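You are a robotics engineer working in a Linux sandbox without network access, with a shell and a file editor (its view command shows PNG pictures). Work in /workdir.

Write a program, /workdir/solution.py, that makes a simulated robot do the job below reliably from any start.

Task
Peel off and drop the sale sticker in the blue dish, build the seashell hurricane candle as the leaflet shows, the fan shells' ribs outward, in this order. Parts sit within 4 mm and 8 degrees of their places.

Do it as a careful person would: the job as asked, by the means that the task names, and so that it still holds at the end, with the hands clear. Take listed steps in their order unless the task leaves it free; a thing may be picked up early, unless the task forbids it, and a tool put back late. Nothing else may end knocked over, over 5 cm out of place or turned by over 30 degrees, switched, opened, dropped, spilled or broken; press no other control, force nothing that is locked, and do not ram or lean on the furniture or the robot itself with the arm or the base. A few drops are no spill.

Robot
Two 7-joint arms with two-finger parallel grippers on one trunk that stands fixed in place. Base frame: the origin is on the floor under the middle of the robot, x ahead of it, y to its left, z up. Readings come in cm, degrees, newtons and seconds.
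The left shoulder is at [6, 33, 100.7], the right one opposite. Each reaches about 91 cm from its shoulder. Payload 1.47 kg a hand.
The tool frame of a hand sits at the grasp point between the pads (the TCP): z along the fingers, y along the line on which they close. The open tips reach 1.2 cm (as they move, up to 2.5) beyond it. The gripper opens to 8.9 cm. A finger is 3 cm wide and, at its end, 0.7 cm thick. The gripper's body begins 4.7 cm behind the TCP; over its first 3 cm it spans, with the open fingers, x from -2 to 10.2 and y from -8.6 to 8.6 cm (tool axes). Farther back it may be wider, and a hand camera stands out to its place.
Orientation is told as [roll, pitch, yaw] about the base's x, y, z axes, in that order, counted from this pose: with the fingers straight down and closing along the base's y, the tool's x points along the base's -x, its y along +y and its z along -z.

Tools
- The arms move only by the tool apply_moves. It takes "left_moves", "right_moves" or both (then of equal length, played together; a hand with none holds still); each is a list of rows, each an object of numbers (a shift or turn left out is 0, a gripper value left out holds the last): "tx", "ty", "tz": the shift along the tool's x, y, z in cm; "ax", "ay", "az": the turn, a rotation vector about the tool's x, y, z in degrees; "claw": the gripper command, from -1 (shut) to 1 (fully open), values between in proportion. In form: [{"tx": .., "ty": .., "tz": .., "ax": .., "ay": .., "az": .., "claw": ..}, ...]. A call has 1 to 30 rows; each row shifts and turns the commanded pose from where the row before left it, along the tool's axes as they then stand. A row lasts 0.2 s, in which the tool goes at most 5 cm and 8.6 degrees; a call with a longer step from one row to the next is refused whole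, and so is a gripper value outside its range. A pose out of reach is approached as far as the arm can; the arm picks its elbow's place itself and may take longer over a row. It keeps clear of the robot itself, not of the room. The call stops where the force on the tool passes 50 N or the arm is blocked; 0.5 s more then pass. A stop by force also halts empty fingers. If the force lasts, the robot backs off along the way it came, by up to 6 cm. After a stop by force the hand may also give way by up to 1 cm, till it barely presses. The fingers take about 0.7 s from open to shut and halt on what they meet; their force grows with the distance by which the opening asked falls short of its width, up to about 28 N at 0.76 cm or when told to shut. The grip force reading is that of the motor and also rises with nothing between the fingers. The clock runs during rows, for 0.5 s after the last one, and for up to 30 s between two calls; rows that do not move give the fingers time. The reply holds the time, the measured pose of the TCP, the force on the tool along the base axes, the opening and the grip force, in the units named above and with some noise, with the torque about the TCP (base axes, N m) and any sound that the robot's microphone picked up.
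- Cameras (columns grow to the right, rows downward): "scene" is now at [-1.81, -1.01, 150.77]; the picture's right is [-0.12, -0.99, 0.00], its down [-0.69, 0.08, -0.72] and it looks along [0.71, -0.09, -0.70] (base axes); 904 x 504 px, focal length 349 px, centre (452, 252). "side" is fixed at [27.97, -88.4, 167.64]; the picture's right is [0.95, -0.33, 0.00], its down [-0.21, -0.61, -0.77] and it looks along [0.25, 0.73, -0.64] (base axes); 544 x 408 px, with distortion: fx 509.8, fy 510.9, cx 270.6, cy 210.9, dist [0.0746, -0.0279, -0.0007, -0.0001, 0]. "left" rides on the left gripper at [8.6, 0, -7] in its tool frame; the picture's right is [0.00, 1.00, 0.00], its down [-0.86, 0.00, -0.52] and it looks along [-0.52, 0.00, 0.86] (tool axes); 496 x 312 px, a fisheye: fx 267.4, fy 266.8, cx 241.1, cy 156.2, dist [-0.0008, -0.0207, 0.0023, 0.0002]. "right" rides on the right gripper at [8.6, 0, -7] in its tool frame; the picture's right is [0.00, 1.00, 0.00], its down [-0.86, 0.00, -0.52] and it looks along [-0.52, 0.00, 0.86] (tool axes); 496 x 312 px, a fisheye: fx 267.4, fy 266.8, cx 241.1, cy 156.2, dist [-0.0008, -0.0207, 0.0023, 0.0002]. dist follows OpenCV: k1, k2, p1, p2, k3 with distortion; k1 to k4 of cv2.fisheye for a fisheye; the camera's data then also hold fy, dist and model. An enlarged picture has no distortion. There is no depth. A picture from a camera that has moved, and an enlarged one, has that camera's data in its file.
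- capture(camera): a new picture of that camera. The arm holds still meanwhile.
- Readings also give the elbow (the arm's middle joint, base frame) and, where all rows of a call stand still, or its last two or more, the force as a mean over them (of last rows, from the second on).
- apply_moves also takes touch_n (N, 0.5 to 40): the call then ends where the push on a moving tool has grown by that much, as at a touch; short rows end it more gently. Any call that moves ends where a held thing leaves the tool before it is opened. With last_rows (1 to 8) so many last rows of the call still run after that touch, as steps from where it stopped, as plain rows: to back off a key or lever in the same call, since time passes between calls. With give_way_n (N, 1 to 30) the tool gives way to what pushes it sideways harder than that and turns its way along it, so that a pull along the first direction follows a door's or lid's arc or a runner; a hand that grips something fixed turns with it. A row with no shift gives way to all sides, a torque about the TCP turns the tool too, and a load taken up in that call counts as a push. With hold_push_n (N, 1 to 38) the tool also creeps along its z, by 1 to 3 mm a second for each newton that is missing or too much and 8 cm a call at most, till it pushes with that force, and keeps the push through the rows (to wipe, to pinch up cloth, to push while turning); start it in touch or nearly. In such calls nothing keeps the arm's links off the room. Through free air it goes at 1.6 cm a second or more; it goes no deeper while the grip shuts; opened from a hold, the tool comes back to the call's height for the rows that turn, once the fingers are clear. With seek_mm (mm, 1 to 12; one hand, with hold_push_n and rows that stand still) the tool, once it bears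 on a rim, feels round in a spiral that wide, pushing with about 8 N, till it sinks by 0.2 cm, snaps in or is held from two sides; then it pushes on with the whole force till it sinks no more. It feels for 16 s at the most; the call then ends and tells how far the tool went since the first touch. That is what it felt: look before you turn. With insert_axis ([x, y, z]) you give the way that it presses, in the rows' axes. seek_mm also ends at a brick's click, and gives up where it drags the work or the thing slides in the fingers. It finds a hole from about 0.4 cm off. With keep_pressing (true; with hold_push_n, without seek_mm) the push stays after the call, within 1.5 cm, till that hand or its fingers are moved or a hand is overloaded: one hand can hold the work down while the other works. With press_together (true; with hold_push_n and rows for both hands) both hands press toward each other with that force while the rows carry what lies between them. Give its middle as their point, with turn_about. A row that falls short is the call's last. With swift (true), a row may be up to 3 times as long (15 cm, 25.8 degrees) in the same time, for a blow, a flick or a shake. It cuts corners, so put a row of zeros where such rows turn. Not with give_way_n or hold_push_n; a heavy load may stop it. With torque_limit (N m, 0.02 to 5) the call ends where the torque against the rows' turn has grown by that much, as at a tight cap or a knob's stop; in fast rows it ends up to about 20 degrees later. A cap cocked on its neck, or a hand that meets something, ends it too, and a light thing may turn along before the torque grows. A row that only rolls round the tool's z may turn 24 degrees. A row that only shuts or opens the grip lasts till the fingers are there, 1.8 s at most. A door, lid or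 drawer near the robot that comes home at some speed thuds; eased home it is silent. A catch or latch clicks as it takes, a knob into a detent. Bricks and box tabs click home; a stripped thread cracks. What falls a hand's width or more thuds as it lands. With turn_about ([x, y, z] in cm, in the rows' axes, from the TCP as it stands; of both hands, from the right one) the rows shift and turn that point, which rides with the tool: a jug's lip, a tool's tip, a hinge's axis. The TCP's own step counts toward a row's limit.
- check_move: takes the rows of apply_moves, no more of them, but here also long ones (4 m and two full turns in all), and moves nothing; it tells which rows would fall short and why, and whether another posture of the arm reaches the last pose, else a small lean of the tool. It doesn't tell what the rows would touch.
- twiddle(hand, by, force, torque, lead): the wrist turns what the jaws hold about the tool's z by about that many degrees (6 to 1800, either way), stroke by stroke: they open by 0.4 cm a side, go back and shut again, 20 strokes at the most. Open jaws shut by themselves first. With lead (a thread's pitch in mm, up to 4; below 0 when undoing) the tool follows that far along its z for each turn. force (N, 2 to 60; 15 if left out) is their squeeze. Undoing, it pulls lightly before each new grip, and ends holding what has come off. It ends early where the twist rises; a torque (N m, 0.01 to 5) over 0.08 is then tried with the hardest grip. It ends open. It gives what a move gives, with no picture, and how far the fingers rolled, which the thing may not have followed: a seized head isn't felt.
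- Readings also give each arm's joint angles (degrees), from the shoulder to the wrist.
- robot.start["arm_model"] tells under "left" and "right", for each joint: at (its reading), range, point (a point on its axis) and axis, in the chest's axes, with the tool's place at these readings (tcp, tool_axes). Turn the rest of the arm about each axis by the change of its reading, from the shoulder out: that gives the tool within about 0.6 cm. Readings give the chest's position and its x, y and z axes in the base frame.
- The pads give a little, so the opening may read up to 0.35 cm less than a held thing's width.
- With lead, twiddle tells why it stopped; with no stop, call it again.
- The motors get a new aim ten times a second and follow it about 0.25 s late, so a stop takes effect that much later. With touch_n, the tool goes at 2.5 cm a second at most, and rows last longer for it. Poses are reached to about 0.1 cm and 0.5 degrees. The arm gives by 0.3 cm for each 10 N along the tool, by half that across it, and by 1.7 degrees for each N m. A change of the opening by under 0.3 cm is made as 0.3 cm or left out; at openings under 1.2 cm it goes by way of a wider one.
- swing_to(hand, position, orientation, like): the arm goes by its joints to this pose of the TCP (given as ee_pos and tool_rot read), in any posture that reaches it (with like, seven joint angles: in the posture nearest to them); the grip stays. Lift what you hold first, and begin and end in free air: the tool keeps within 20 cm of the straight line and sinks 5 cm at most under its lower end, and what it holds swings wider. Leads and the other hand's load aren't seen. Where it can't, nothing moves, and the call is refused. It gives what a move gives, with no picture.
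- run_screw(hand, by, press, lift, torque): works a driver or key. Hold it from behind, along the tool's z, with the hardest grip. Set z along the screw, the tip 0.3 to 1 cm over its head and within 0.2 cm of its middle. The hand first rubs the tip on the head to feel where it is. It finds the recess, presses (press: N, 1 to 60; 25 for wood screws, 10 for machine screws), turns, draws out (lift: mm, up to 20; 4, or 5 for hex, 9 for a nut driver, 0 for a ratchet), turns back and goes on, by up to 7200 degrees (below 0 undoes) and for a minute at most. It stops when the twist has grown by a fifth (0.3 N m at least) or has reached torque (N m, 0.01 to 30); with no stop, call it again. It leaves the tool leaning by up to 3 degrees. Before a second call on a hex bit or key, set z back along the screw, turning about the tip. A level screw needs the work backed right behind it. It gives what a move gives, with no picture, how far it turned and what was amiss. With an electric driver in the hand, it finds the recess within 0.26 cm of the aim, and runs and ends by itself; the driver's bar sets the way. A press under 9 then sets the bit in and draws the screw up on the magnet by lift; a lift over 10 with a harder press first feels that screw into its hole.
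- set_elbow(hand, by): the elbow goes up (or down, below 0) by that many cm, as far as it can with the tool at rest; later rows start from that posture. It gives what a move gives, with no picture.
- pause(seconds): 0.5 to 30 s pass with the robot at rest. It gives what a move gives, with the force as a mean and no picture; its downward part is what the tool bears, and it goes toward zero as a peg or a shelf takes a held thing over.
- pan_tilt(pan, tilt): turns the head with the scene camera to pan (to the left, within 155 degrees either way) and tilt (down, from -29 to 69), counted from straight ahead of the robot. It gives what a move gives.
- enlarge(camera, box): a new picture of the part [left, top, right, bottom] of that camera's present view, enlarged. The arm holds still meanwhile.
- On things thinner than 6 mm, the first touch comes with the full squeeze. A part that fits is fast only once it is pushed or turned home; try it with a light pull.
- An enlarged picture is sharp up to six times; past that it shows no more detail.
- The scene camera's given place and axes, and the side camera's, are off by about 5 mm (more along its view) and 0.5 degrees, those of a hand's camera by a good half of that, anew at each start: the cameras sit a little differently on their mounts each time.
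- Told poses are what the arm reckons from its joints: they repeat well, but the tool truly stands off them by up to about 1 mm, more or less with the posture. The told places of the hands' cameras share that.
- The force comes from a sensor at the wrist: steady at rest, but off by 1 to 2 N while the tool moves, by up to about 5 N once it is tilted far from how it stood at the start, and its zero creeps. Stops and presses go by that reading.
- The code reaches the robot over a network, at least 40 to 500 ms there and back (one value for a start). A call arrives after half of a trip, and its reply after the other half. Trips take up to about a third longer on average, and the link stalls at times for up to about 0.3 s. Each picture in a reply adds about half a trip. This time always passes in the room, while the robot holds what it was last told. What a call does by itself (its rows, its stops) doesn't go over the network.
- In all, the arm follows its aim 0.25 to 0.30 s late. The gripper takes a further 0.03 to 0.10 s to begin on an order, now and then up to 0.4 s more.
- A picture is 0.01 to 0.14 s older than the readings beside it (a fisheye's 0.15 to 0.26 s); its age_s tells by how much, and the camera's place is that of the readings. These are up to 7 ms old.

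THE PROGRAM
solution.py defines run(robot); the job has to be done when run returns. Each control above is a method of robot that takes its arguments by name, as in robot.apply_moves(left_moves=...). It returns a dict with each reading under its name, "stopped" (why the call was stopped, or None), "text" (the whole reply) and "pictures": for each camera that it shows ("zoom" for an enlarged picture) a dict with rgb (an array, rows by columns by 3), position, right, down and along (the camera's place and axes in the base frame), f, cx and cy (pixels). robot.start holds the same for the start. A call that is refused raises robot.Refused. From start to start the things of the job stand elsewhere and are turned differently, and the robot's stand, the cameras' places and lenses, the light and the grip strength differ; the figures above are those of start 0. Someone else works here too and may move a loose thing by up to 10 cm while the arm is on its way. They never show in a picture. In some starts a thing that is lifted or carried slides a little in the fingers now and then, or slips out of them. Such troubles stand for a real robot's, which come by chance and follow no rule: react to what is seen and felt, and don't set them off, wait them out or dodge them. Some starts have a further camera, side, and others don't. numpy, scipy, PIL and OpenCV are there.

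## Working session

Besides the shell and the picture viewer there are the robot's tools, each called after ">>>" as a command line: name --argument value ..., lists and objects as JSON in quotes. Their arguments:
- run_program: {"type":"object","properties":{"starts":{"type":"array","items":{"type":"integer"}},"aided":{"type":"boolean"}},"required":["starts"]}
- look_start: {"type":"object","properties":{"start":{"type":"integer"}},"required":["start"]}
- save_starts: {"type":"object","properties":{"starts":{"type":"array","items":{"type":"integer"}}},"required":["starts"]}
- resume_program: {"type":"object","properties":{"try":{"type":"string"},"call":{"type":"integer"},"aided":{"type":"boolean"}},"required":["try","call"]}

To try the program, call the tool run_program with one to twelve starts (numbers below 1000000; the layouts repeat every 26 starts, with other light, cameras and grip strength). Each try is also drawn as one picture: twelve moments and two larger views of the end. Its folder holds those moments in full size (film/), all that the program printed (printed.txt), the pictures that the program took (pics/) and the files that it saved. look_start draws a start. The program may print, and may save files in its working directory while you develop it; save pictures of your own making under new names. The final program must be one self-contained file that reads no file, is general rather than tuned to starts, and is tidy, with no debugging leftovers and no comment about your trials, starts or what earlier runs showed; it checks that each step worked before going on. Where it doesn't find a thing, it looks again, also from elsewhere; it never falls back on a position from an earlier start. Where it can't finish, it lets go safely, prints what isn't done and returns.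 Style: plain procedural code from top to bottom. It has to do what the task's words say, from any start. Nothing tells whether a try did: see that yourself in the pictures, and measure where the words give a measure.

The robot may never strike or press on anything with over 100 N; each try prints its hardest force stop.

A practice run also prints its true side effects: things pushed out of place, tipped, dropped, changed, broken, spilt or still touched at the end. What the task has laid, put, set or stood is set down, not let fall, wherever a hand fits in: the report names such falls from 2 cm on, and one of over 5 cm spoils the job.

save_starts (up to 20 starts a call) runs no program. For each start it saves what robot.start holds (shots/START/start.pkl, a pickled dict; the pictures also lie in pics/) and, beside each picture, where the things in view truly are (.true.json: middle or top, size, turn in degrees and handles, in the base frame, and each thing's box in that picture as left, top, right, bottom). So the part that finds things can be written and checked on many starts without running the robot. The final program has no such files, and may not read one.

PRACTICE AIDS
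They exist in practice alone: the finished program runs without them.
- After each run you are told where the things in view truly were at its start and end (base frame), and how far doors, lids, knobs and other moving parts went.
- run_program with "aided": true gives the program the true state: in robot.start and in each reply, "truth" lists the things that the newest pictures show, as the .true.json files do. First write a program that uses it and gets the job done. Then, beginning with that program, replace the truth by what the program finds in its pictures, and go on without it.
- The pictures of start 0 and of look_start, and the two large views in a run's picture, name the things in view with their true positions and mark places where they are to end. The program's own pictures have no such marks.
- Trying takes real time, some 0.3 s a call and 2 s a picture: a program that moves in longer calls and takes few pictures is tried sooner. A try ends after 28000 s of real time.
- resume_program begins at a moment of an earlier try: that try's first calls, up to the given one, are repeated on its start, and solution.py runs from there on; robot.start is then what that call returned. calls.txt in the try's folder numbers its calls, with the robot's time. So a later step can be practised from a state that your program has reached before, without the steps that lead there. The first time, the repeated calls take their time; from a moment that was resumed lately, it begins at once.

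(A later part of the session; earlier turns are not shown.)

```bash
cd /workdir && cat p0_head.py p2_vision.py p3_world.py p4_move.py
```

```text
"""Seashell hurricane candle: peel the sticker, then set fans, spirals, glass, candle and chimney.

Lengths are in cm and angles in degrees, in the robot's base frame. A thing is a dict with its kind,
its foot point "p" and its axes "Q" (the third column points from the foot to the top).
"""
import cv2
import numpy as np
from scipy.ndimage import map_coordinates
from scipy.optimize import least_squares, linear_sum_assignment
from scipy.spatial.transform import Rotation

UP = np.array([0.0, 0.0, 1.0])
COUNTER, BOARD, RACK, BED_FLOOR, WAX = 91.0, 92.2, 93.2, 93.4, 94.6
SHOULDER = {"left": np.array([6, 33, 100.7]), "right": np.array([6, -33, 100.7])}
LENS, LENS_AXIS = np.array([8.6, 0, -7]), np.array([-0.517, 0, 0.856])
MIDDLE = {"bed": 1.2, "laden bed": 1.2, "board": 0, "dish": 1, "fan": 2.6, "spiral": 2.8, "glass": 4, "candle": 3.75, "chimney": 8}
S = {}


# ---------------------------------------------------------------- geometry

def turn(vector):
    return Rotation.from_rotvec(np.radians(vector)).as_matrix()


def yawed(angle):
    return turn(np.multiply.outer(angle, UP))


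def heading(angle):
    return np.stack([np.cos(np.radians(angle)), np.sin(np.radians(angle)), np.zeros(np.shape(angle))], -1)


def azimuth(v):
    return np.degrees(np.arctan2(v[..., 1], v[..., 0]))


def wrap(angle, period=360):
    return (angle + period / 2) % period - period / 2


def length(v):
    return np.linalg.norm(v, axis=-1)


def unit(v):
    return v / (length(v)[..., None] + 1e-9)


def tilt_of(Q):
    return np.degrees(np.arccos(np.clip(Q[..., 2, 2], -1, 1)))


def leaning(towards, tilt):
    return yawed(towards) @ turn(np.multiply.outer(tilt, [0, 1, 0]))


def grid(*ranges):
    return np.stack(np.meshgrid(*ranges, indexing="ij"), -1).reshape(-1, len(ranges))


def span(middle, half, step):
    return middle + step * np.arange(-int(half / step), int(half / step) + 1)



def centre_of(thing):
    return thing["p"] + thing["Q"][:, 2] * MIDDLE[thing["kind"]]


def carried(thing, p, Q):
    """A thing that is given in the axes Q at p, in the base frame."""
    return dict(thing, p=p + Q @ thing["p"], Q=Q @ thing["Q"])


def relative(thing, p, Q):
    return dict(thing, p=(thing["p"] - p) @ Q, Q=Q.T @ thing["Q"])

# ---------------------------------------------------------------- pictures and outline matching

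FINE = (0.15, 0.15, 0.08, 0.08, 0.04, 0.04, 0.04, 0.04)
BROAD = (0.4, 0.3, 0.25, 0.2) + FINE


def camera_pose(view, correction=None):
    c = S["correction"][view["camera"]] if correction is None else correction
    axes = np.array([view["right"], view["down"], view["along"]]).T
    return view["position"] + axes @ c[:3], axes @ turn(c[3:])


def pixels(view, points, correction=None):
    eye, axes = camera_pose(view, correction)
    q = (points - eye) @ axes
    return view["f"] * q[..., :2] / q[..., 2:] + [view["cx"], view["cy"]]


def on_level(view, uv, z):
    """Where the rays through pixels meet the level z."""
    eye, axes = camera_pose(view)
    ray = np.concatenate([(uv - [view["cx"], view["cy"]]) / view["f"], np.ones_like(uv[..., :1])], -1) @ axes.T
    return eye + ray * (z - eye[2]) / ray[..., 2:]


def scale_of(view):
    return view["f"] / length(view["aim"] - view["position"])


def colours(view):
    """Log brightness and two log colour ratios (red to green, green to blue), which shadows change little."""
    if "colours" not in view:
        log = np.log(cv2.GaussianBlur(view["rgb"].astype(np.float32), (0, 0), max(0.8, 0.025 * scale_of(view))) + 8)
        view["colours"] = log @ np.float32([[.3, 1, 0], [.6, -1, 1], [.1, 0, -1]])
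    return view["colours"]


def edge_map(view, blur):
    """Edge direction as a doubled angle; its size is near 1 on a clean edge and near 0 on grain."""
    if blur not in view:
        image = colours(view) * np.float32([1, 5, 3.5])
        gx, gy = cv2.Sobel(image, -1, 1, 0), cv2.Sobel(image, -1, 0, 1)
        tensor = np.dstack([(gx * gx - gy * gy).sum(2), (2 * gx * gy).sum(2), (gx * gx + gy * gy).sum(2)])
        tensor = cv2.GaussianBlur(tensor, (0, 0), max(0.6, blur * scale_of(view)))
        view[blur] = (tensor[..., 0] + 1j * tensor[..., 1]) / (tensor[..., 2] + 1.5 * np.median(tensor[..., 2]))
    return view[blur]


def projected(kind, view, p, Q, correction=None):
    """Outline points and tangents as complex pixels, and the points in the base frame, for a batch of poses."""
    eye, axes = camera_pose(view, correction)
    P, T = OUTLINE[kind](np.einsum("ni,nij->nj", eye - p, Q))
    if view["band"]:
        z = P @ Q[:, 2, :, None] + p[:, 2, None, None]
        T = T * (z > view["band"][0]) * (z < view["band"][1])
    M = np.swapaxes(Q, 1, 2) @ axes
    X, D = P @ M + ((p - eye) @ axes)[:, None], T @ M
    u = (X[..., 0] + 1j * X[..., 1]) / X[..., 2]
    return view["f"] * u + view["cx"] + 1j * view["cy"], D[..., 0] + 1j * D[..., 1] - u * D[..., 2]


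def usable(view, u):
    rows, cols = view["rgb"].shape[:2]
    i, j = np.rint(u.imag).astype(int), np.rint(u.real).astype(int)
    inside = (i > 1) & (i < rows - 2) & (j > 1) & (j < cols - 2)
    i, j = i * inside, j * inside
    return i, j, inside & ~view["hidden"][i, j]


def agreement(kind, views, p, Q, blur):
    """How well the outline lies on edges at each pose, from about 0 (chance) to 1."""
    total, weight = np.zeros(len(p)), np.full(len(p), 1e-6)
    for view in views:
        for a in range(0, len(p), 1000):
            u, t = projected(kind, view, p[a:a + 1000], Q[a:a + 1000])
            i, j, ok = usable(view, u)
            size = abs(t)
            total[a:a + 1000] -= ((edge_map(view, blur)[i, j] * np.conj(t * t)).real * ok / (size + 1e-6)).sum(1)
            weight[a:a + 1000] += (size * (0.35 + 0.65 * ok)).sum(1)
    return total / weight


def settle(thing, views, shift, twist, blurs=FINE, axes=np.eye(3)):
    """Improves a pose by trying poses round it; shift and twist give the spread to expect along the axes."""
    kind, middle = thing["kind"], MIDDLE[thing["kind"]] * UP
    centre, freedom = centre_of(thing), np.r_[shift, twist]
    mean, spread, noise = np.zeros(6), np.eye(6), np.random.default_rng(0)

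    def poses(trial):
        Q = turn((trial * freedom)[..., 3:] @ axes.T) @ thing["Q"]
        return centre + (trial * freedom)[..., :3] @ axes.T - Q @ middle, Q

    for blur in blurs:
        trial = np.vstack([mean, noise.multivariate_normal(mean, spread, 300)])
        score = agreement(kind, views, *poses(trial), blur) - 0.003 * (trial ** 2).sum(1)
        best = trial[np.argsort(-score)[:20]]
        mean, spread = best.mean(0), 0.9 * np.cov(best.T) + 0.15 * spread
    p, Q = poses(mean)
    return dict(thing, p=p, Q=Q, score=agreement(kind, views, p[None], Q[None], blurs[-1])[0])


def peaks(kind, views, p, Q, blur, count=1, measure=agreement):
    """The best of many poses, no two of them at the same place."""
    score = measure(kind, views, p, Q, blur)
    centres, found = p + Q[:, :, 2] * MIDDLE[kind], []
    for _ in range(min(count, len(p))):
        k = score.argmax()
        found.append(dict(kind=kind, p=p[k], Q=Q[k], score=score[k]))
        score = np.where(length((centres - centres[k])[:, :2]) < 1.5, -1, score)
    return found


def upright(x, y, z, yaw=(0,)):
    poses = grid(x, y, z, yaw)
    return poses[:, :3], yawed(poses[:, 3])


def steps_to_dark(view, thing, reach):
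    """For each outline point, the steepest step from bright (on its left) to dark within reach (cm)."""
    u, t = (a[0] for a in projected(thing["kind"], view, thing["p"][None], thing["Q"][None]))
    normal = 1j * t / abs(t)
    steps = np.linspace(-1, 1, 41) * max(4, reach * scale_of(view))
    line = u[:, None] + normal[:, None] * steps
    bright = map_coordinates(np.exp(colours(view)[..., 0]), [line.imag, line.real], order=1) + 1
    fall = -np.gradient(bright, axis=1)
    chosen = (fall / bright if thing["kind"] == "fingers" else fall).argmax(1)
    fall *= abs(steps - steps[chosen][:, None]) < 3.5
    top = fall.max(1, keepdims=True)
    near = np.clip(fall - 0.6 * top, 0, None)
    edge = u + normal * (near @ steps) / (near.sum(1) + 1e-9)
    return edge, normal * (usable(view, u)[2] & (top[:, 0] > 0.25 * np.median(top)))


def snap(thing, view, reaches, freedom, calibrate=False):
    """Fits the thing's pose, or else the camera's mounting, to steps in brightness. Freedom: 3 shifts, 3 turns."""
    def placed(x):
        if calibrate:
            return thing, x * freedom
        return dict(thing, p=thing["p"] + (x * freedom)[:3], Q=turn((x * freedom)[3:]) @ thing["Q"]), None

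    def gaps(x):
        t, correction = placed(x)
        return ((projected(t["kind"], view, t["p"][None], t["Q"][None], correction)[0][0] - edge) * np.conj(normal)).real

    x = S["correction"][view["camera"]] / freedom if calibrate else np.zeros(6)
    for reach in reaches:
        edge, normal = steps_to_dark(view, placed(x)[0], reach)
        for _ in range(4):
            weight = 1 / np.hypot(1, gaps(x) / (0.15 * reach * scale_of(view) + 0.3))
            x = least_squares(lambda x: np.r_[gaps(x) * weight, x], x, max_nfev=3).x
        if calibrate:
            S["correction"][view["camera"]] = x * freedom
    return dict(placed(x)[0], score=np.mean((abs(gaps(x)) < 1.5) & (normal != 0)))

# ---------------------------------------------------------------- what stands where, and the room round it
# A body is a stack of discs (x, y, height, radius) in the thing's own axes.

BODY = {kind: np.array(discs, float) for kind, discs in {
    "bed": [(0, 0, 1.2, 7.5)],
    "dish": [(0, 0, 0, 3), (0, 0, 2, 4.3)],
    "fan": [(0, y, h, 0.5) for y, h in ((-0.4, 0), (0.4, 0), (-1.4, 2.5), (1.4, 2.5), (-1.4, 3.7), (-0.7, 4.3), (0, 4.4), (0.7, 4.3), (1.4, 3.7))],
    "spiral": [(0, 0, h, r) for h, r in ((0, 0.6), (1.4, 0.65), (2.5, 1.05), (3.3, 1), (4.4, 0.7), (5.6, 0.3))],
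    "glass": [(0, 0, h, 2.8) for h in (0, 3.1, 6.2)],
    "candle": [(0, 0, h, 2.25) for h in (0, 2.3, 4.6, 6.9)] + [(0, 0, 7.6, 0.2)],
    "chimney": [(0, 0, h, 6.4) for h in (0, 6, 12)],
}.items()}
SEATS = ([dict(kind="fan", p=heading(a) * 4.6, Q=yawed(a), sunk=1.2) for a in (0, 90, 180, 270)]
         + [dict(kind="spiral", p=heading(a) * 4.6, Q=yawed(a), sunk=1.2) for a in (45, 135, 225, 315)]
         + [dict(kind=kind, p=UP * z, Q=np.eye(3), sunk=sunk) for kind, z, sunk in (("glass", 0, 1.2), ("candle", 0.6, 5.6), ("chimney", 0, 1.2))])
RACK_SEATS = ([dict(kind="fan", p=hole + [5.95, 0, 0], Q=yawed(180), sunk=1) for hole in RACK_HOLES]
              + [dict(kind="spiral", p=hole, Q=np.eye(3), sunk=1) for hole in RACK_HOLES])
PITCHER = np.array([(1, 49, 105.6, 5.6), (-3.5, 44, 104.5, 2.2), (0, 48, 93, 9.2)])


def laden_bed_outline(eye):
    """The outline of the bed with its base, and with the shells and the glass that have been set in it."""
    parts = [[np.repeat(a, len(eye), 0) for a in OUTLINE["bed"](eye)], OUTLINE["base"](eye)]
    for place in [SEATS[k] for k in S["seated"] if k < 9]:
        P, T = OUTLINE[place["kind"]]((eye - place["p"]) @ place["Q"])
        parts.append((P @ place["Q"].T + place["p"], T @ place["Q"].T * (P[..., 2:] > 1.2)))
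    return [np.concatenate(a, 1) for a in zip(*parts)]


OUTLINE["laden bed"] = laden_bed_outline


def on_board(x, y, z):
    """Base frame points from places along the board's axes, at the level z."""
    x, y, z = np.broadcast_arrays(x, y, z)
    return np.stack([x, y, z - BOARD], -1) @ S["board"]["Q"].T + S["board"]["p"]


def level(points, margin=0):
    """Height of the counter, the board, the rack or the bed under the points."""
    x, y, _ = np.moveaxis((points - S["board"]["p"]) @ S["board"]["Q"], -1, 0)
    board = (abs(x) < 11.3 + margin) & (abs(y) < 33 + margin)
    rack = (abs(x - 4.45) < 5.45 + margin) & (abs(y - 21.1) < 10.8 + margin)
    bed = length((points - S["bed"]["p"])[..., :2]) < 7.5 + margin
    return np.select([bed, rack, board], [WAX, RACK, BOARD], COUNTER)


def safe_level(points):
    """Like level, but higher behind and beside the work, where the leaflet, the tray, the scale and the kitchen's things stand."""
    x, y, _ = np.moveaxis((points - S["board"]["p"]) @ S["board"]["Q"], -1, 0)
    tall = (x > 14.5 + 0.5 * (points[..., 2] - COUNTER)) & (y < -13) | (x > 27) | (x > -20) & (abs(y) > 55)
    tray, scale = (x > 12.7) & (y < 14.2), np.hypot(np.clip(15.6 - x, 0, None), np.clip(27.9 - y, 0, None)) < 1.6
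    return np.select([tall, x > 22.5, scale, tray], [115, COUNTER + 4, COUNTER + 2.3, COUNTER + 2], level(points, 0.2))


def seat(number):
    return carried(dict(SEATS[number], seat=number), S["bed"]["p"], S["bed"]["Q"])


def target(number):
    """Where the hand brings a seat's part: the glass's rim stops the fingers just short of the candle's seat."""
    place = seat(number)
    short = 1.1 * (place["kind"] == "candle")
    return dict(place, p=place["p"] + short * UP, sunk=place["sunk"] - short)


def others(thing=None):
    """Everything that stands on the counter or in the bed, except the thing."""
    number = thing and thing.get("seat")
    name = thing and thing.get("name")
    return [t for t in S["loose"] if t["name"] != name] + [seat(k) for k in S["seated"] if k != number]


def surface_of(thing):
    discs = BODY[thing["kind"]]
    points = discs[:, None, :3] + discs[:, None, 3:] * heading(np.arange(0, 360, 30))
    return points.reshape(-1, 3) @ thing["Q"].T + thing["p"]


def columns(things):
    """The things as upright columns (x, y, top, radius)."""
    rows = [np.c_[on_board(*PITCHER[:, :3].T), PITCHER[:, 3]]]
    for t in things + [S["bed"]]:
        discs = BODY[t["kind"]]
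        rows.append(np.c_[discs[:, :3] @ t["Q"].T + t["p"] + np.outer(discs[:, 3], UP) * length(t["Q"][2, :2]), discs[:, 3]])
    return np.vstack(rows)


def clearance(points, things):
    """The least distance of each batch of points from the things."""
    least = np.full(points.shape[:-2], 9.0)
    low, high = points.reshape(-1, 3).min(0), points.reshape(-1, 3).max(0)
    for x, y, top, radius in columns(things):
        if top > low[2] - 3 and low[0] - 3 - radius < x < high[0] + 3 + radius and low[1] - 3 - radius < y < high[1] + 3 + radius:
            beside, above = np.hypot(points[..., 0] - x, points[..., 1] - y) - radius, points[..., 2] - top
            least = np.minimum(least, (np.maximum(beside, above) + 0.3 * np.clip(np.minimum(beside, above), 0, None)).min(-1))
    return least


def tip_length(width):
    return 2.5 - 5.75 * (1 - np.sqrt(1 - ((width / 2 - 0.8) / 5.75) ** 2))


def gripper_boxes(width):
    """The gripper as boxes (low corner, high corner) in the tool's axes; the fingers come first."""
    a, e = width / 2, tip_length(width)
    finger = [((-1.55, a, e - 1), (1.6, a + 0.7, e)), ((-1.55, a, e - 4.2), (1.6, a + 1.4, e - 1)),
              ((-1.6, a + 1, e - 5), (1.6, a + 2.8, e - 3)), ((-1.6, a + 1, -7), (1.6, min(8.6, a + 4.9), e - 4.5))]
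    body = [((-2.2, -5.2, -7.7), (2.2, 5.2, -4.7)), ((-4.5, -5.2, -25), (4.5, 5.2, -7.7)), ((3, -2.3, -11), (10.4, 2.3, -4.7))]
    return np.vstack([finger, np.multiply(finger, [1, -1, 1]), body])


def gripper_points(width):
    clouds = []
    for (low, high), step in zip(gripper_boxes(width), [0.8, 1.1, 1.7, 2] * 2 + [2.6, 4.6, 2.5]):
        cloud = grid(*[np.linspace(a, b, 1 + int(np.ceil(abs(b - a) / step))) for a, b in zip(low, high)])
        clouds.append(cloud[(np.isclose(cloud, low) | np.isclose(cloud, high)).sum(1) >= 1 + (cloud[:, 2] < high[2] - 0.01)])
    return np.vstack(clouds)


def placed(points, p, R):
    return points @ np.swapaxes(R, -1, -2) + p[..., None, :]

# ---------------------------------------------------------------- moving the arms

PARKED = {"left": (np.array([24, 44, 118.0]), 100), "right": (np.array([24, -44, 118.0]), -100)}


def tool_axes(camera_side, lean=0):
    """Fingers down and the camera toward camera_side; a lean above 0 lowers the camera."""
    return leaning(camera_side, lean) * [1, -1, -1]


def pose(hand):
    turned = Rotation.from_euler("xyz", S["reading"][hand + "_tool_rot"], degrees=True).as_matrix()
    return np.array(S["reading"][hand + "_ee_pos"], float), turned * [-1, 1, -1]


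def opening(hand):
    return max(0.0, S["reading"][hand + "_opening"])


def held(hand):
    return S["held"][hand] and carried(S["held"][hand], *pose(hand))


def arm_links(hand):
    """Point clouds whose hulls hold the arm's links."""
    model, R, shift, joints = S["arm_model"][hand], np.eye(3), np.array(S["reading"]["chest position"]), []
    for point, axis, at, now in zip(model["point"], model["axis"], model["at"], S["reading"][hand + "_joint angles"]):
        joints.append((R @ point + shift, R @ axis))
        Q = turn(np.multiply(axis, now - at))
        R, shift = R @ Q, shift + R @ (point - Q @ point)
    (upper, _), (elbow, _), (wrist, forearm), _, (flange, _) = joints[2:]
    corners = [SHOULDER[hand], upper, elbow, wrist + forearm * (forearm @ (elbow - wrist)), wrist, flange - 10 * pose(hand)[1][:, 2], flange]
    ball = 5.5 * unit(grid(*[[-1, 0, 1]] * 3))
    return [np.vstack([a + ball, b + ball]) for a, b in zip(corners, corners[1:])]


def stretch(hand, p, R):
    """The wrist's distance from the shoulder (64.8 at most) and the last joint's turn from the middle of its range."""
    d = np.einsum("...i,...ij->...j", p - SHOULDER[hand], R) - [0, 0, 24.68]
    return np.hypot(d[..., 2], length(d[..., :2]) - 7.6), abs(azimuth(d))


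def within_reach(hand, p, R):
    """The orientation, leaned outward as far as the arm needs to reach p."""
    leaned = turn(np.outer(np.arange(0, 41, 1), unit(np.cross(p - SHOULDER[hand], UP)))) @ R
    return leaned[np.argmax(stretch(hand, p, leaned)[0] < 64.1)]


def between(hand, start, end, step):
    """Poses a row apart, from start to end, that keep the last joint off its stop."""
    ends = []
    for p, R in (start, end):
        axis = np.cross(R[:, 2], UP)
        tilt = unit(axis) * np.degrees(np.arctan2(length(axis), -R[2, 2]))
        ahead = azimuth(p - 24.68 * R[:, 2] - SHOULDER[hand])
        ends.append(np.r_[p, tilt, ahead + wrap(azimuth((turn(tilt).T @ R)[:, 0]) - ahead)])
    change = ends[1] - ends[0]
    if length(change[:2]) < 6 and abs(wrap(change[6])) < 20:
        change[6] = wrap(change[6])
    count = int(max(length(change[:3]) / step, (length(change[3:6]) + abs(change[6])) / 8.3)) + 1
    return [(x[:3], turn(x[3:6]) @ tool_axes(x[6])) for x in ends[0] + np.outer(np.arange(1, count + 1) / count, change)]


def send(hand, rows, **options):
    S["reading"] = S["robot"].apply_moves(**{hand + "_moves": rows}, **options)
    return S["reading"]["stopped"]


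def claw(width):
    return float(np.clip(width / 8.89 * 2 - 1, -1, 1))


def set_jaws(hand, width):
    send(hand, [{"claw": claw(width)}])


def wait():
    S["reading"] = S["robot"].pause(seconds=0.5)


def move(hand, goals, step=4.5, width=None, **options):
    """Goes through the poses; returns why it stopped early, or None."""
    rows, (p, R) = [], pose(hand)
    for goal in goals:
        for next_p, next_R in between(hand, (p, R), goal, step):
            change = np.r_[(next_p - p) @ R, np.degrees(Rotation.from_matrix(R.T @ next_R).as_rotvec())]
            rows.append(dict(zip(("tx", "ty", "tz", "ax", "ay", "az"), map(float, change))))
            p, R = next_p, next_R
    if width is not None:
        rows[0]["claw"] = claw(width)
    for first in range(0, len(rows), 30):
        if send(hand, rows[first:first + 30], **options):
            return S["reading"]["stopped"]
    if length(pose(hand)[0] - p) > 0.7 or np.trace(pose(hand)[1].T @ R) < 2.995:
        return "the arm fell short"


def check(condition, trouble):
    if not condition:
        raise RuntimeError(trouble)


def go(hand, goals, **options):
    stopped = move(hand, goals, **options)
    check(not stopped, f"the {hand} hand stopped on its way: {stopped}")


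def rise(hand, by, step=4.5):
    p, R = pose(hand)
    return move(hand, [(p + by * UP, within_reach(hand, p + by * UP, R))], step)


def travel(hand, p, R, width=None):
    """Goes up, across at the lowest height that clears everything, and down to the pose; ends with the elbow up."""
    (p0, R0), load = pose(hand), S["held"][hand]
    points = np.vstack([gripper_points(opening(hand)), gripper_points(width or opening(hand))] + ([surface_of(load)] if load else []))
    for z in max(p0[2], p[2]) + np.arange(0, 30):
        above = [np.r_[p0[:2], z], np.r_[p[:2], z]]
        across = [(above[0], R0)] + between(hand, (above[0], R0), (above[1], R), 4.4)
        across = [(a, within_reach(hand, a, B)) for a, B in across]
        cloud = placed(points, *map(np.array, zip(*across)))
        if S["unsure"]:
            if cloud[..., 2].min() > 107:
                break
        elif cloud[..., 2].min() > 99 and clearance(cloud, others(load)).min() > 1.2 and (cloud[..., 2] > safe_level(cloud)).all():
            break
    up, down = [[(a, within_reach(hand, a, B)) for a, B in between(hand, *leg, 4.4)[:-1]] for leg in (((p0, R0), (above[0], R0)), ((above[1], R), (p, R)))]
    if width is not None and z > p0[2] + 0.5:
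        go(hand, up + across[:1])
        up, across = [], across[1:]
    go(hand, up + across + down + [(p, R)], width=width)
    aside = unit(np.cross(p - 24.68 * R[:, 2] - SHOULDER[hand], UP))
    if abs((S["reading"][hand + "_elbow"] - SHOULDER[hand]) @ aside) > 5:
        S["reading"] = S["robot"].set_elbow(hand=hand, by=20)


def park(hand):
    p, side = PARKED[hand]
    if length(pose(hand)[0] - p) > 2:
        travel(hand, p, tool_axes(side))


def other_hand(hand):
    return "left" if hand == "right" else "right"
```

```bash
cd /workdir && cat p5_find.py
```

```text
# ---------------------------------------------------------------- looking

def mount(hand):
    p, R = pose(hand)
    return dict(position=p + R @ LENS, right=R[:, 1], down=R @ np.cross(LENS_AXIS, [0, 1, 0]), along=R @ LENS_AXIS)


def enlarged(camera, aim, half):
    """A sharp picture that reaches about half (cm) to each side of aim, or None if the camera doesn't see it."""
    place = {} if camera == "scene" else mount(camera)
    lens = dict(S["lenses"][camera], **place)
    q = np.array([lens["right"], lens["down"], lens["along"]]) @ (aim - lens["position"])
    off_axis = np.arctan2(length(q[:2]), q[2])
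    middle = lens["f"] * unit(q[:2]) * (np.tan(off_axis) if camera == "scene" else off_axis) + [lens["cx"], lens["cy"]]
    size = np.array(lens["rgb"].shape[1::-1])
    reach = lens["f"] * half / length(q) * np.array([size[0] / size[1] if camera == "scene" else 1, 1])
    box = np.r_[np.clip(middle - reach, 0, size), np.clip(middle + reach, 0, size)]
    if q[2] < 0 or (box[2:] - box[:2] < reach).any():
        return None
    picture = S["robot"].enlarge(camera=camera, box=[int(v) for v in box])["pictures"]["zoom"]
    return as_view(dict(picture, **place), camera, aim)


def as_view(picture, camera, aim):
    solids = [placed(grid(*zip(low, high)), *pose(hand)) for hand in SHOULDER
              for low, high in gripper_boxes(opening(hand))[:6 if hand == camera else None]]
    solids += [link for hand in SHOULDER if hand != camera for link in arm_links(hand)]
    return hide([dict(picture, camera=camera, aim=aim, solids=solids)], [])[0]


def hide(views, things):
    """Marks what the grippers and the opaque things cover in the views."""
    for view in views:
        mask, (eye, axes) = np.zeros(view["rgb"].shape[:2], np.uint8), camera_pose(view)
        for points in view["solids"] + [surface_of(t) for t in things if t["kind"] not in ("glass", "chimney")]:
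            if ((points - eye) @ axes[:, 2]).min() > 1:
                cv2.fillConvexPoly(mask, cv2.convexHull(pixels(view, points).astype(np.int32)), 1)
        view.update(hidden=cv2.dilate(mask, np.ones((5, 5), np.uint8)) > 0, band=None)
    return views


def unobstructed(views, thing):
    """The views, with what stands in front of the thing marked as hidden, and so the part of a peg that is sunk."""
    for view in views:
        distance = length((centre_of(thing) - view["position"])[:2])
        hide([view], [t for t in others(thing) if length((centre_of(t) - view["position"])[:2]) < distance])
        if thing["kind"] in ("fan", "spiral") and level(thing["p"]) - thing["p"][2] > 0.7:
            view["band"] = level(thing["p"]), np.inf
    return views


def look(cameras, aim, half):
    wait()
    views = [enlarged(camera, aim, half) for camera in cameras]
    return [view for view in views if view]


def look_from(hand, aim, side, distance, half):
    """Takes a hand's camera to about that distance from aim, on that side as seen from its shoulder."""
    ahead, lowest = azimuth(aim - SHOULDER[hand]), 107.5 if S["unsure"] else 100
    lean, swing, extra = grid(np.arange(0, 41, 8), np.arange(-45, 46, 15), np.arange(0, 17, 2)).T
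    R = turn(np.outer(lean, heading(ahead - 90))) @ tool_axes(ahead + side + swing)
    p = aim - R @ LENS - R @ LENS_AXIS * (distance + extra)[:, None]
    reach, roll = stretch(hand, p, R)
    cloud = placed(gripper_points(8.89), p, R)
    free = (cloud[..., 2].min(1) > lowest) & (S["unsure"] or (clearance(cloud, others()) > 1.5) & (cloud[..., 2] > safe_level(cloud)).all(1))
    cost = np.where(free & (reach < 63.5) & (roll < 150), lean + 0.7 * abs(swing) + 2 * extra, np.inf)
    if np.isinf(cost.min()):
        return []
    park(other_hand(hand))
    travel(hand, p[cost.argmin()], R[cost.argmin()], 8.89)
    views = look([hand], aim, half)
    if S["calibrated"][hand] < 0.9:
        calibrate(hand)
    return views


def both_sides(aim, distance, half):
    hand = min(SHOULDER, key=lambda h: length(aim - SHOULDER[h]))
    return look_from(hand, aim, 120, distance, half) + look_from(hand, aim, -120, distance, half)


def calibrate(hand):
    """Finds how a hand's camera sits on its mount from the open fingers' edges, and keeps the best fit so far."""
    (p, R), before = pose(hand), S["correction"][hand]
    view = enlarged(hand, p + 0.5 * R[:, 2], 7)
    view["hidden"][:] = False
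    S["correction"][hand] = np.zeros(6)
    score = snap(dict(kind="fingers", p=p, Q=R), view, (0.5, 0.3, 0.15, 0.1), np.array([0.2] * 3 + [0.3] * 3), True)["score"]
    if score > S["calibrated"][hand]:
        S["calibrated"][hand] = score
    else:
        S["correction"][hand] = before


def colour_at(view, points):
    """The colour ratios at points, and which of the points show in the view."""
    u = pixels(view, points)
    i, j, shown = usable(view, u[..., 0] + 1j * u[..., 1])
    return colours(view)[i, j, 1:], shown


def blue(ratios):
    return ratios[..., 0] < -0.12


def yellow(ratios):
    return (ratios[..., 1] > 1.3) & (ratios[..., 0] < 0.42 * ratios[..., 1])


def share(views, points, colour):
    """For each batch of points, the part of them that shows in this colour."""
    samples = [colour_at(view, points) for view in views]
    return sum((colour(ratios) & shown).sum(-1) for ratios, shown in samples) / (sum(shown.sum(-1) for _, shown in samples) + 1)


def orange(ratios):
    return (ratios[..., 1] > 0.8) & (ratios[..., 0] > 0.2)


def pink(ratios):
    return ratios[..., 0] - 0.45 * ratios[..., 1] > 0.09


# ---------------------------------------------------------------- finding the things

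TINT = {"fan": pink, "candle": orange, "dish": blue}
LEAST_SCORE = {"fan": 0.3, "spiral": 0.3, "glass": 0.35, "candle": 0.4, "chimney": 0.38}
STEP = {"fan": 0.25, "spiral": 0.2, "glass": 0.25, "candle": 0.4, "chimney": 0.5}


def tinted(thing, views):
    """Whether the thing's middle has the colour of its kind."""
    core = centre_of(thing) + grid(span(0, 0.3, 0.15), span(0, 0.3, 0.15), span(0.3, 0.6, 0.15)) @ thing["Q"].T
    if thing["kind"] == "spiral":
        return paleness(views, centre_of(thing)[None])[0] > 0
    return thing["kind"] not in TINT or share(views, core, TINT[thing["kind"]]) > 0.5


def places(middle, half, step):
    """Points round middle that lie within the working area, at the level of what is under them."""
    points = grid(span(middle[0], half, step), span(middle[1], half, step), [COUNTER])
    x, y, _ = ((points - S["board"]["p"]) @ S["board"]["Q"]).T
    free = np.hypot(x - PITCHER[2, 0], y - PITCHER[2, 1]) > PITCHER[2, 3]
    points = points[free & (x > -13) & (x < np.where(y > 13, 22, 13)) & (abs(y) < 44)]
    return np.c_[points[:, :2], level(points)]


def resting(kind, points, fallen):
    """The poses in which a thing may stand, or else lie or lean, with its middle over the points."""
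    if fallen:
        towards, tilt = grid(np.arange(0, 360, 15), [55, 90] if kind == "spiral" else [90]).T
        Q, lift = leaning(towards, tilt), np.where(tilt < 90, 2, BODY[kind][:, 3].max())
    elif kind == "chimney":
        Q, lift = leaning(np.arange(0, 361, 45), np.r_[0, [9] * 8]), MIDDLE[kind] + np.r_[0, [0.8] * 8]
    else:
        Q = yawed(np.arange(0, 360, 15) if kind == "fan" else [0])
        lift = np.full(len(Q), MIDDLE[kind])
    p = points[:, None] + np.outer(lift, UP) - Q[:, :, 2] * MIDDLE[kind]
    return p.reshape(-1, 3), np.tile(Q, (len(points), 1, 1))


def refit(thing, views):
    """Fits a thing anew near its pose, keeping an upright one upright on its level."""
    views = unobstructed(views, thing)
    if thing["kind"] == "chimney":
        return settle(thing, views, [0.4, 0.4, 0.3], [3, 3, 0], BROAD)
    if tilt_of(thing["Q"]) > 12:
        return settle(thing, views, [0.25] * 3, [7] * 3)
    return settle(thing, views, [0.25, 0.25, 0], [0, 0, 5 * (thing["kind"] == "fan")])


def standing_poses(kind, middle, half):
    p, Q = resting(kind, places(middle, half, STEP[kind]), False)
    for t in [carried(t, S["board"]["p"], S["board"]["Q"]) for t in RACK_SEATS] + [seat(k) for k in range(len(SEATS))]:
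        if t["kind"] == kind and abs(t["p"] - middle)[:2].max() < half + 1:
            p, Q = np.vstack([p, [t["p"]]]), np.vstack([Q, [t["Q"]]])
    return p, Q


def standing_ones(kind, views, middle, half, count):
    found = [refit(t, views) for t in peaks(kind, hide(views, others()), *standing_poses(kind, middle, half), 0.4 * STEP[kind], count)]
    return [t for t in found if tinted(t, views)]


def paleness(views, centres):
    """How much whiter the views are at the centres than round them, as a spiral shell is."""
    ring = np.vstack([heading(np.arange(0, 360, 45)) * 0.45, heading(np.arange(0, 360, 30)) * 2.2])
    total, count = 0, 0.2
    for view in views:
        ratios, shown = colour_at(view, centres[:, None] + ring)
        warm = np.where(shown, ratios @ [-0.5, 1], 0.3)
        seen = shown[:, :8].mean(1) > 0.6
        contrast = np.clip(np.percentile(warm[:, 8:], 65, axis=1) - warm[:, :8].mean(1), -0.08, 0.08)
        total, count = total + seen * np.where(warm[:, :8].mean(1) > 0.1, contrast, -0.08), count + seen
    return total / count


def distinctness(kind, views, p, Q, blur):
    """Agreement that a long straight edge can't give: it has to fall off along the thing's axis."""
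    score = agreement(kind, views, p, Q, blur)
    best, result = np.argsort(-score)[:4000], score - 1
    p, Q = p[best], Q[best]
    shifted = np.maximum(*[agreement(kind, views, p + shift * Q[:, :, 2], Q, blur) for shift in (-3, 3)])
    colour = 2 * paleness(views, p + Q[:, :, 2] * MIDDLE[kind]) if kind == "spiral" else 0
    result[best] = score[best] - 0.7 * np.clip(shifted, 0, None) + colour
    return result


def fallen_ones(kind, views, middle, half, count):
    """Scans each view alone, as the height of a fallen thing is open, and then asks all views along that line of sight."""
    points, found = places(middle, half, 1.25 * STEP[kind]), []
    for view in hide(views, others()):
        likely = points[np.maximum(*[paleness([view], points + z * UP) for z in (1, 2)]) > 0.025] if kind == "spiral" else points
        for t in peaks(kind, [view], *resting(kind, likely, True), 0.4 * STEP[kind], count, distinctness) if len(likely) else []:
            ray = centre_of(t) - view["position"]
            height, swing, tilt = grid(span(0, 1.4, 0.2), [-10, 0, 10, 170, 180, 190], np.arange(40, 111, 10)).T
            Q = leaning(azimuth(t["Q"][:, 2]) + swing, tilt)
            found += peaks(kind, views, centre_of(t) + np.outer(height / ray[2], ray) - Q[:, :, 2] * MIDDLE[kind], Q, 0.1, 1, distinctness)
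    found = [refit(t, views) for t in sorted(found, key=lambda t: -t["score"])[:2 * count]]
    return [dict(t, score=distinctness(kind, views, t["p"][None], t["Q"][None], 0.04)[0]) for t in found]


def blobs(kind, views, middle, half, count):
    """The places that show in the kind's colour from all sides."""
    points, found = places(middle, half, 0.4), []
    if not views or not len(points):
        return found
    radius, height = {"fan": (0.5, 1.8), "candle": (1.6, 2.3), "dish": (3.6, 1.3)}[kind]
    disc = np.vstack([heading(np.arange(0, 360, 30)) * radius * k for k in (0.3, 0.7, 1)]) + height * UP
    score = share(views, points[:, None] + disc, TINT[kind])
    while len(found) < count and score.max() > 0.35:
        near = length((points - points[score.argmax()])[:, :2]) < radius + 2
        found.append(dict(kind=kind, p=points[near & (score > 0.9 * score.max())].mean(0), Q=np.eye(3), score=score.max()))
        score = np.where(near, 0, score)
    return found


def patch_of_sticker(glass, turned):
    across, height = grid(span(0, 16, 4), span(5.6, 2.1, 0.3)).T
    return (heading(np.add.outer(turned, across)) * 2.85 + np.outer(height, UP)) @ glass["Q"].T + glass["p"]


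def with_sticker(glass, views):
    """The glass with its x axis turned to where the sticker shows."""
    angles = np.arange(-30, 31, 2) if glass.get("sticker") else np.arange(-180, 180, 2)
    score = share(hide(views, []), patch_of_sticker(glass, angles), yellow)
    if score.max() < 0.06:
        return glass
    weight = np.clip(score - 0.7 * score.max(), 0, None) * (abs(wrap(angles - angles[score.argmax()])) < 30)
    return dict(glass, Q=glass["Q"] @ yawed(azimuth(weight @ heading(angles))), sticker=True)


def best(found):
    return max(found, key=lambda t: t["score"], default=None)


def same_turn(bed):
    """The bed looks alike every quarter turn; this keeps the numbering of its seats."""
    turned = azimuth(bed["Q"][:, 0]) - azimuth(S["bed"]["Q"][:, 0])
    return dict(bed, Q=bed["Q"] @ yawed(wrap(turned, 90) - turned))


def find_bed():
    """Finds the bed with the head camera, wherever it stands; says whether it did."""
    S["lenses"]["scene"] = S["robot"].capture(camera="scene")["pictures"]["scene"]
    whole = as_view(S["lenses"]["scene"], "scene", np.array([54, 0, WAX]))
    places = upright(span(54, 20, 0.4), span(0, 32, 0.4), [BED_FLOOR], [azimuth(S["bed"]["Q"][:, 0])])
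    for x, y, _ in [t["p"] for t in peaks("laden bed", [whole], *places, 0.3, 2) + [S["bed"]] if "p" in t]:
        views = look(["scene"], np.array([x, y, WAX]), 10)
        rough = peaks("bed", views, *upright(span(x, 0.8, 0.2), span(y, 0.8, 0.2), [BED_FLOOR], np.arange(0, 90, 3)), 0.1)[0]
        bed = settle(dict(same_turn(rough), kind="laden bed"), views, [0.3, 0.3, 0], [0, 0, 4], BROAD[2:])
        if bed["score"] > 0.25:
            S["bed"] = dict(bed, kind="bed")
            return True
    return False


def fit_bed(views):
    covering = S["loose"] + [held(hand) for hand in SHOULDER if held(hand)]
    return settle(dict(S["bed"], kind="laden bed"), hide(views, covering), [0.5, 0.5, 0], [0, 0, 3], BROAD[2:] + (0.03, 0.03))


def measure_bed(views):
    """Measures the bed in a hand camera's view; says whether it stands about where it did."""
    bed = fit_bed(views)
    found = bed["score"] > 0.33 - 0.012 * len(S["seated"])
    if found:
        S["bed"] = dict(bed, kind="bed")
    return found


def align_head(views):
    """Shifts the head camera's mounting till it sees the bed where the hand's camera has measured it."""
    for view in [view for view in views if view["camera"] == "scene"]:
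        seen = fit_bed([view])
        if seen["score"] > 0.3 and length(seen["p"] - S["bed"]["p"]) < 0.5:
            S["correction"]["scene"][:3] += camera_pose(view)[1].T @ (S["bed"]["p"] - seen["p"])


def find_board(views):
    """The board with its rack is the frame for everything that lies round the bed."""
    x, y, _ = S["bed"]["p"]
    rough = peaks("board", views, *upright(span(x, 12, 0.3), span(y, 16, 0.3), [BOARD], span(0, 6, 1.5)), 0.2)[0]
    S["board"] = settle(rough, views, [0.3, 0.3, 0], [0, 0, 0.7])
    check(S["board"]["score"] > 0.2, "the board wasn't found")


def sits_in(thing, place):
    turned = thing["kind"] == "fan" and thing["Q"][:, 0] @ place["Q"][:, 0] < 0.9
    slack = 0.6 if thing["kind"] in ("candle", "chimney") else 0.4
    return length(centre_of(thing) - centre_of(place)) < slack and tilt_of(thing["Q"]) < 8 and not turned


def in_seat(number, views):
    """The part as it shows in its seat, straight or not, or None."""
    place = seat(number)
    seen = settle(place, unobstructed(views, place), [0.12, 0.12, 0.12], [2.5, 2.5, 0])
    if seen["score"] > 0.38 and (place["kind"] != "candle" or tinted(seen, views)):
        return dict(kind=seen["kind"], p=seen["p"], Q=seen["Q"], score=1)


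def sight(thing, views):
    """The thing as it now shows at or near its place, or None."""
    seen, least = refit(thing, views), LEAST_SCORE[thing["kind"]]
    if tilt_of(thing["Q"]) < 12 and "seat" not in thing and seen["score"] < 1.5 * least:
        for other in peaks(thing["kind"], views, *standing_poses(thing["kind"], thing["p"], 3), 0.1):
            other = refit(dict(thing, **other), views)
            seen = other if other["score"] > seen["score"] + 0.1 else seen
    stayed = length(centre_of(seen) - centre_of(thing)) < 0.25
    if seen["score"] < (least if stayed or tinted(seen, views) else 1.5 * least):
        return None
    return with_sticker(seen, views) if thing.get("sticker") else seen


def inspect(thing):
    """Looks closely from two sides at a thing that may have fallen over; returns it as it lies, or None."""
    centre, kind = centre_of(thing), thing["kind"]
    views = both_sides(centre, 20, 6)
    if len(views) < 2:
        return None
    trials = grid(*[span(0, 0.4, 0.4)] * 3, np.arange(0, 360, 10), [0, 40, 55, 70, 85, 100])
    Q = leaning(trials[:, 3], trials[:, 4])
    p = centre + trials[:, :3] - Q[:, :, 2] * MIDDLE[kind]
    seen = refit(peaks(kind, unobstructed(views, thing), p, Q, 0.1, 1, distinctness)[0], views)
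    score = distinctness(kind, views, seen["p"][None], seen["Q"][None], 0.04)[0]
    return dict(seen, score=score) if score > 0.52 and tinted(seen, views) else None


def missing(kind):
    wanted = max(1, sum(s["kind"] == kind for s in SEATS))
    return wanted - sum(t["kind"] == kind for t in others())


def is_new(thing):
    return all(length((centre_of(t) - centre_of(thing))[:2]) > 0.8 * BODY[t["kind"]][:, 3].max() + 1.1 for t in others())


def note(found, least=0):
    """Adds the best of the things found to the loose or the seated ones, as far as some are still missing."""
    for thing in sorted(filter(None, found), key=lambda t: -t["score"]):
        if thing["score"] > least and missing(thing["kind"]):
            seats = [k for k, s in enumerate(SEATS) if s["kind"] == thing["kind"] and sits_in(thing, seat(k))]
            if seats and seats[0] not in S["seated"]:
                S["seated"].append(seats[0])
            elif thing["score"] == 1 or is_new(thing):
                S["named"] += 1
                S["loose"].append(dict(thing, name=S["named"]))


def search(areas):
    """Looks for all that is missing in areas, which are (views, middle, half the width)."""
    note([t for area in areas for t in blobs("dish", *area, 1)])
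    for kind in ("candle", "chimney", "glass", "fan", "spiral"):
        if missing(kind):
            spots = [(views, t["p"], 2) for views, *rest in areas for t in blobs(kind, views, *rest, 5)] if kind in TINT else areas
            note([t for spot in spots for t in standing_ones(kind, *spot, 1 if kind in TINT else 6)], 1.15 * LEAST_SCORE[kind])
    for kind in ("candle", "spiral"):
        if missing(kind):
            spots = [(views, t["p"], 3) for views, *rest in areas for t in blobs(kind, views, *rest, 1)] if kind in TINT else areas
            tried = []
            for thing in sorted([t for spot in spots for t in fallen_ones(kind, *spot, 4)], key=lambda t: -t["score"]):
                if missing(kind) and len(tried) < 4 and is_new(thing) and all(length(centre_of(thing) - c) > 2 for c in tried):
                    tried.append(centre_of(thing))
                    note([inspect(thing)])


def survey():
    """Finds the bed, the board and every loose thing anew, and checks what has been set."""
    S["unsure"], S["loose"] = True, []
    for hand in SHOULDER:
        park(hand)
    for pan in (-6, -25, 15):
        if pan != S["pan"]:
            S["robot"].pan_tilt(pan=pan, tilt=46)
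            S["pan"], S["correction"]["scene"] = pan, np.zeros(6)
        if find_bed():
            break
    else:
        check(False, "the wax bed wasn't found")
    middle, rough = S["bed"]["p"] + 1.2 * UP, S["bed"]
    head = [look(["scene"], middle + [2, y, 0], half) for y, half in ((0, 10), (-24, 15), (24, 15))]
    views = look_from("right", middle, 135, 24, 9)
    if not measure_bed(views):
        check(measure_bed(look_from("right", middle, -135, 24, 9)), "the wax bed couldn't be measured")
    S["correction"]["scene"][:3] += camera_pose(head[0][0])[1].T @ (S["bed"]["p"] - rough["p"])
    snap(S["bed"], hide(head[0], others())[0], (0.3, 0.1), np.array([0.5, 0.5, 0.7, 0.5, 0.5, 0.5]), True)
    find_board(head[1] + head[2])
    if S["in doubt"] is not None:
        S["seated"] = [k for k in S["seated"] if k != S["in doubt"]]
        note([in_seat(S["in doubt"], both_sides(centre_of(seat(S["in doubt"])), 20, 8) + head[0])])
        S["in doubt"] = None
    areas = []
    for hand, y, views in (("right", -22, head[1]), ("left", 22, head[2])):
        middle = on_board(2, y, 94)
        areas.append((views + look_from(hand, middle, 140, 34, 21) + look_from(hand, middle, -140, 34, 21), middle, 22))
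    S["board"] = settle(S["board"], areas[1][0], [0.2, 0.2, 0], [0, 0, 0.4])
    search(areas)
    for x, y in grid([-5, 11], [36, 18, 0, -18, -36]):
        if any(missing(kind) for kind in BODY if kind != "bed"):
            search([(both_sides(on_board(x, y, 93), 26, 13), on_board(x, y, 93), 10)])
    if S["sticker"] == "on the glass":
        S["loose"] = [with_sticker(t, areas[int(t["p"][1] > S["bed"]["p"][1])][0]) if t["kind"] == "glass" else t for t in S["loose"]]
    S["unsure"] = False
```

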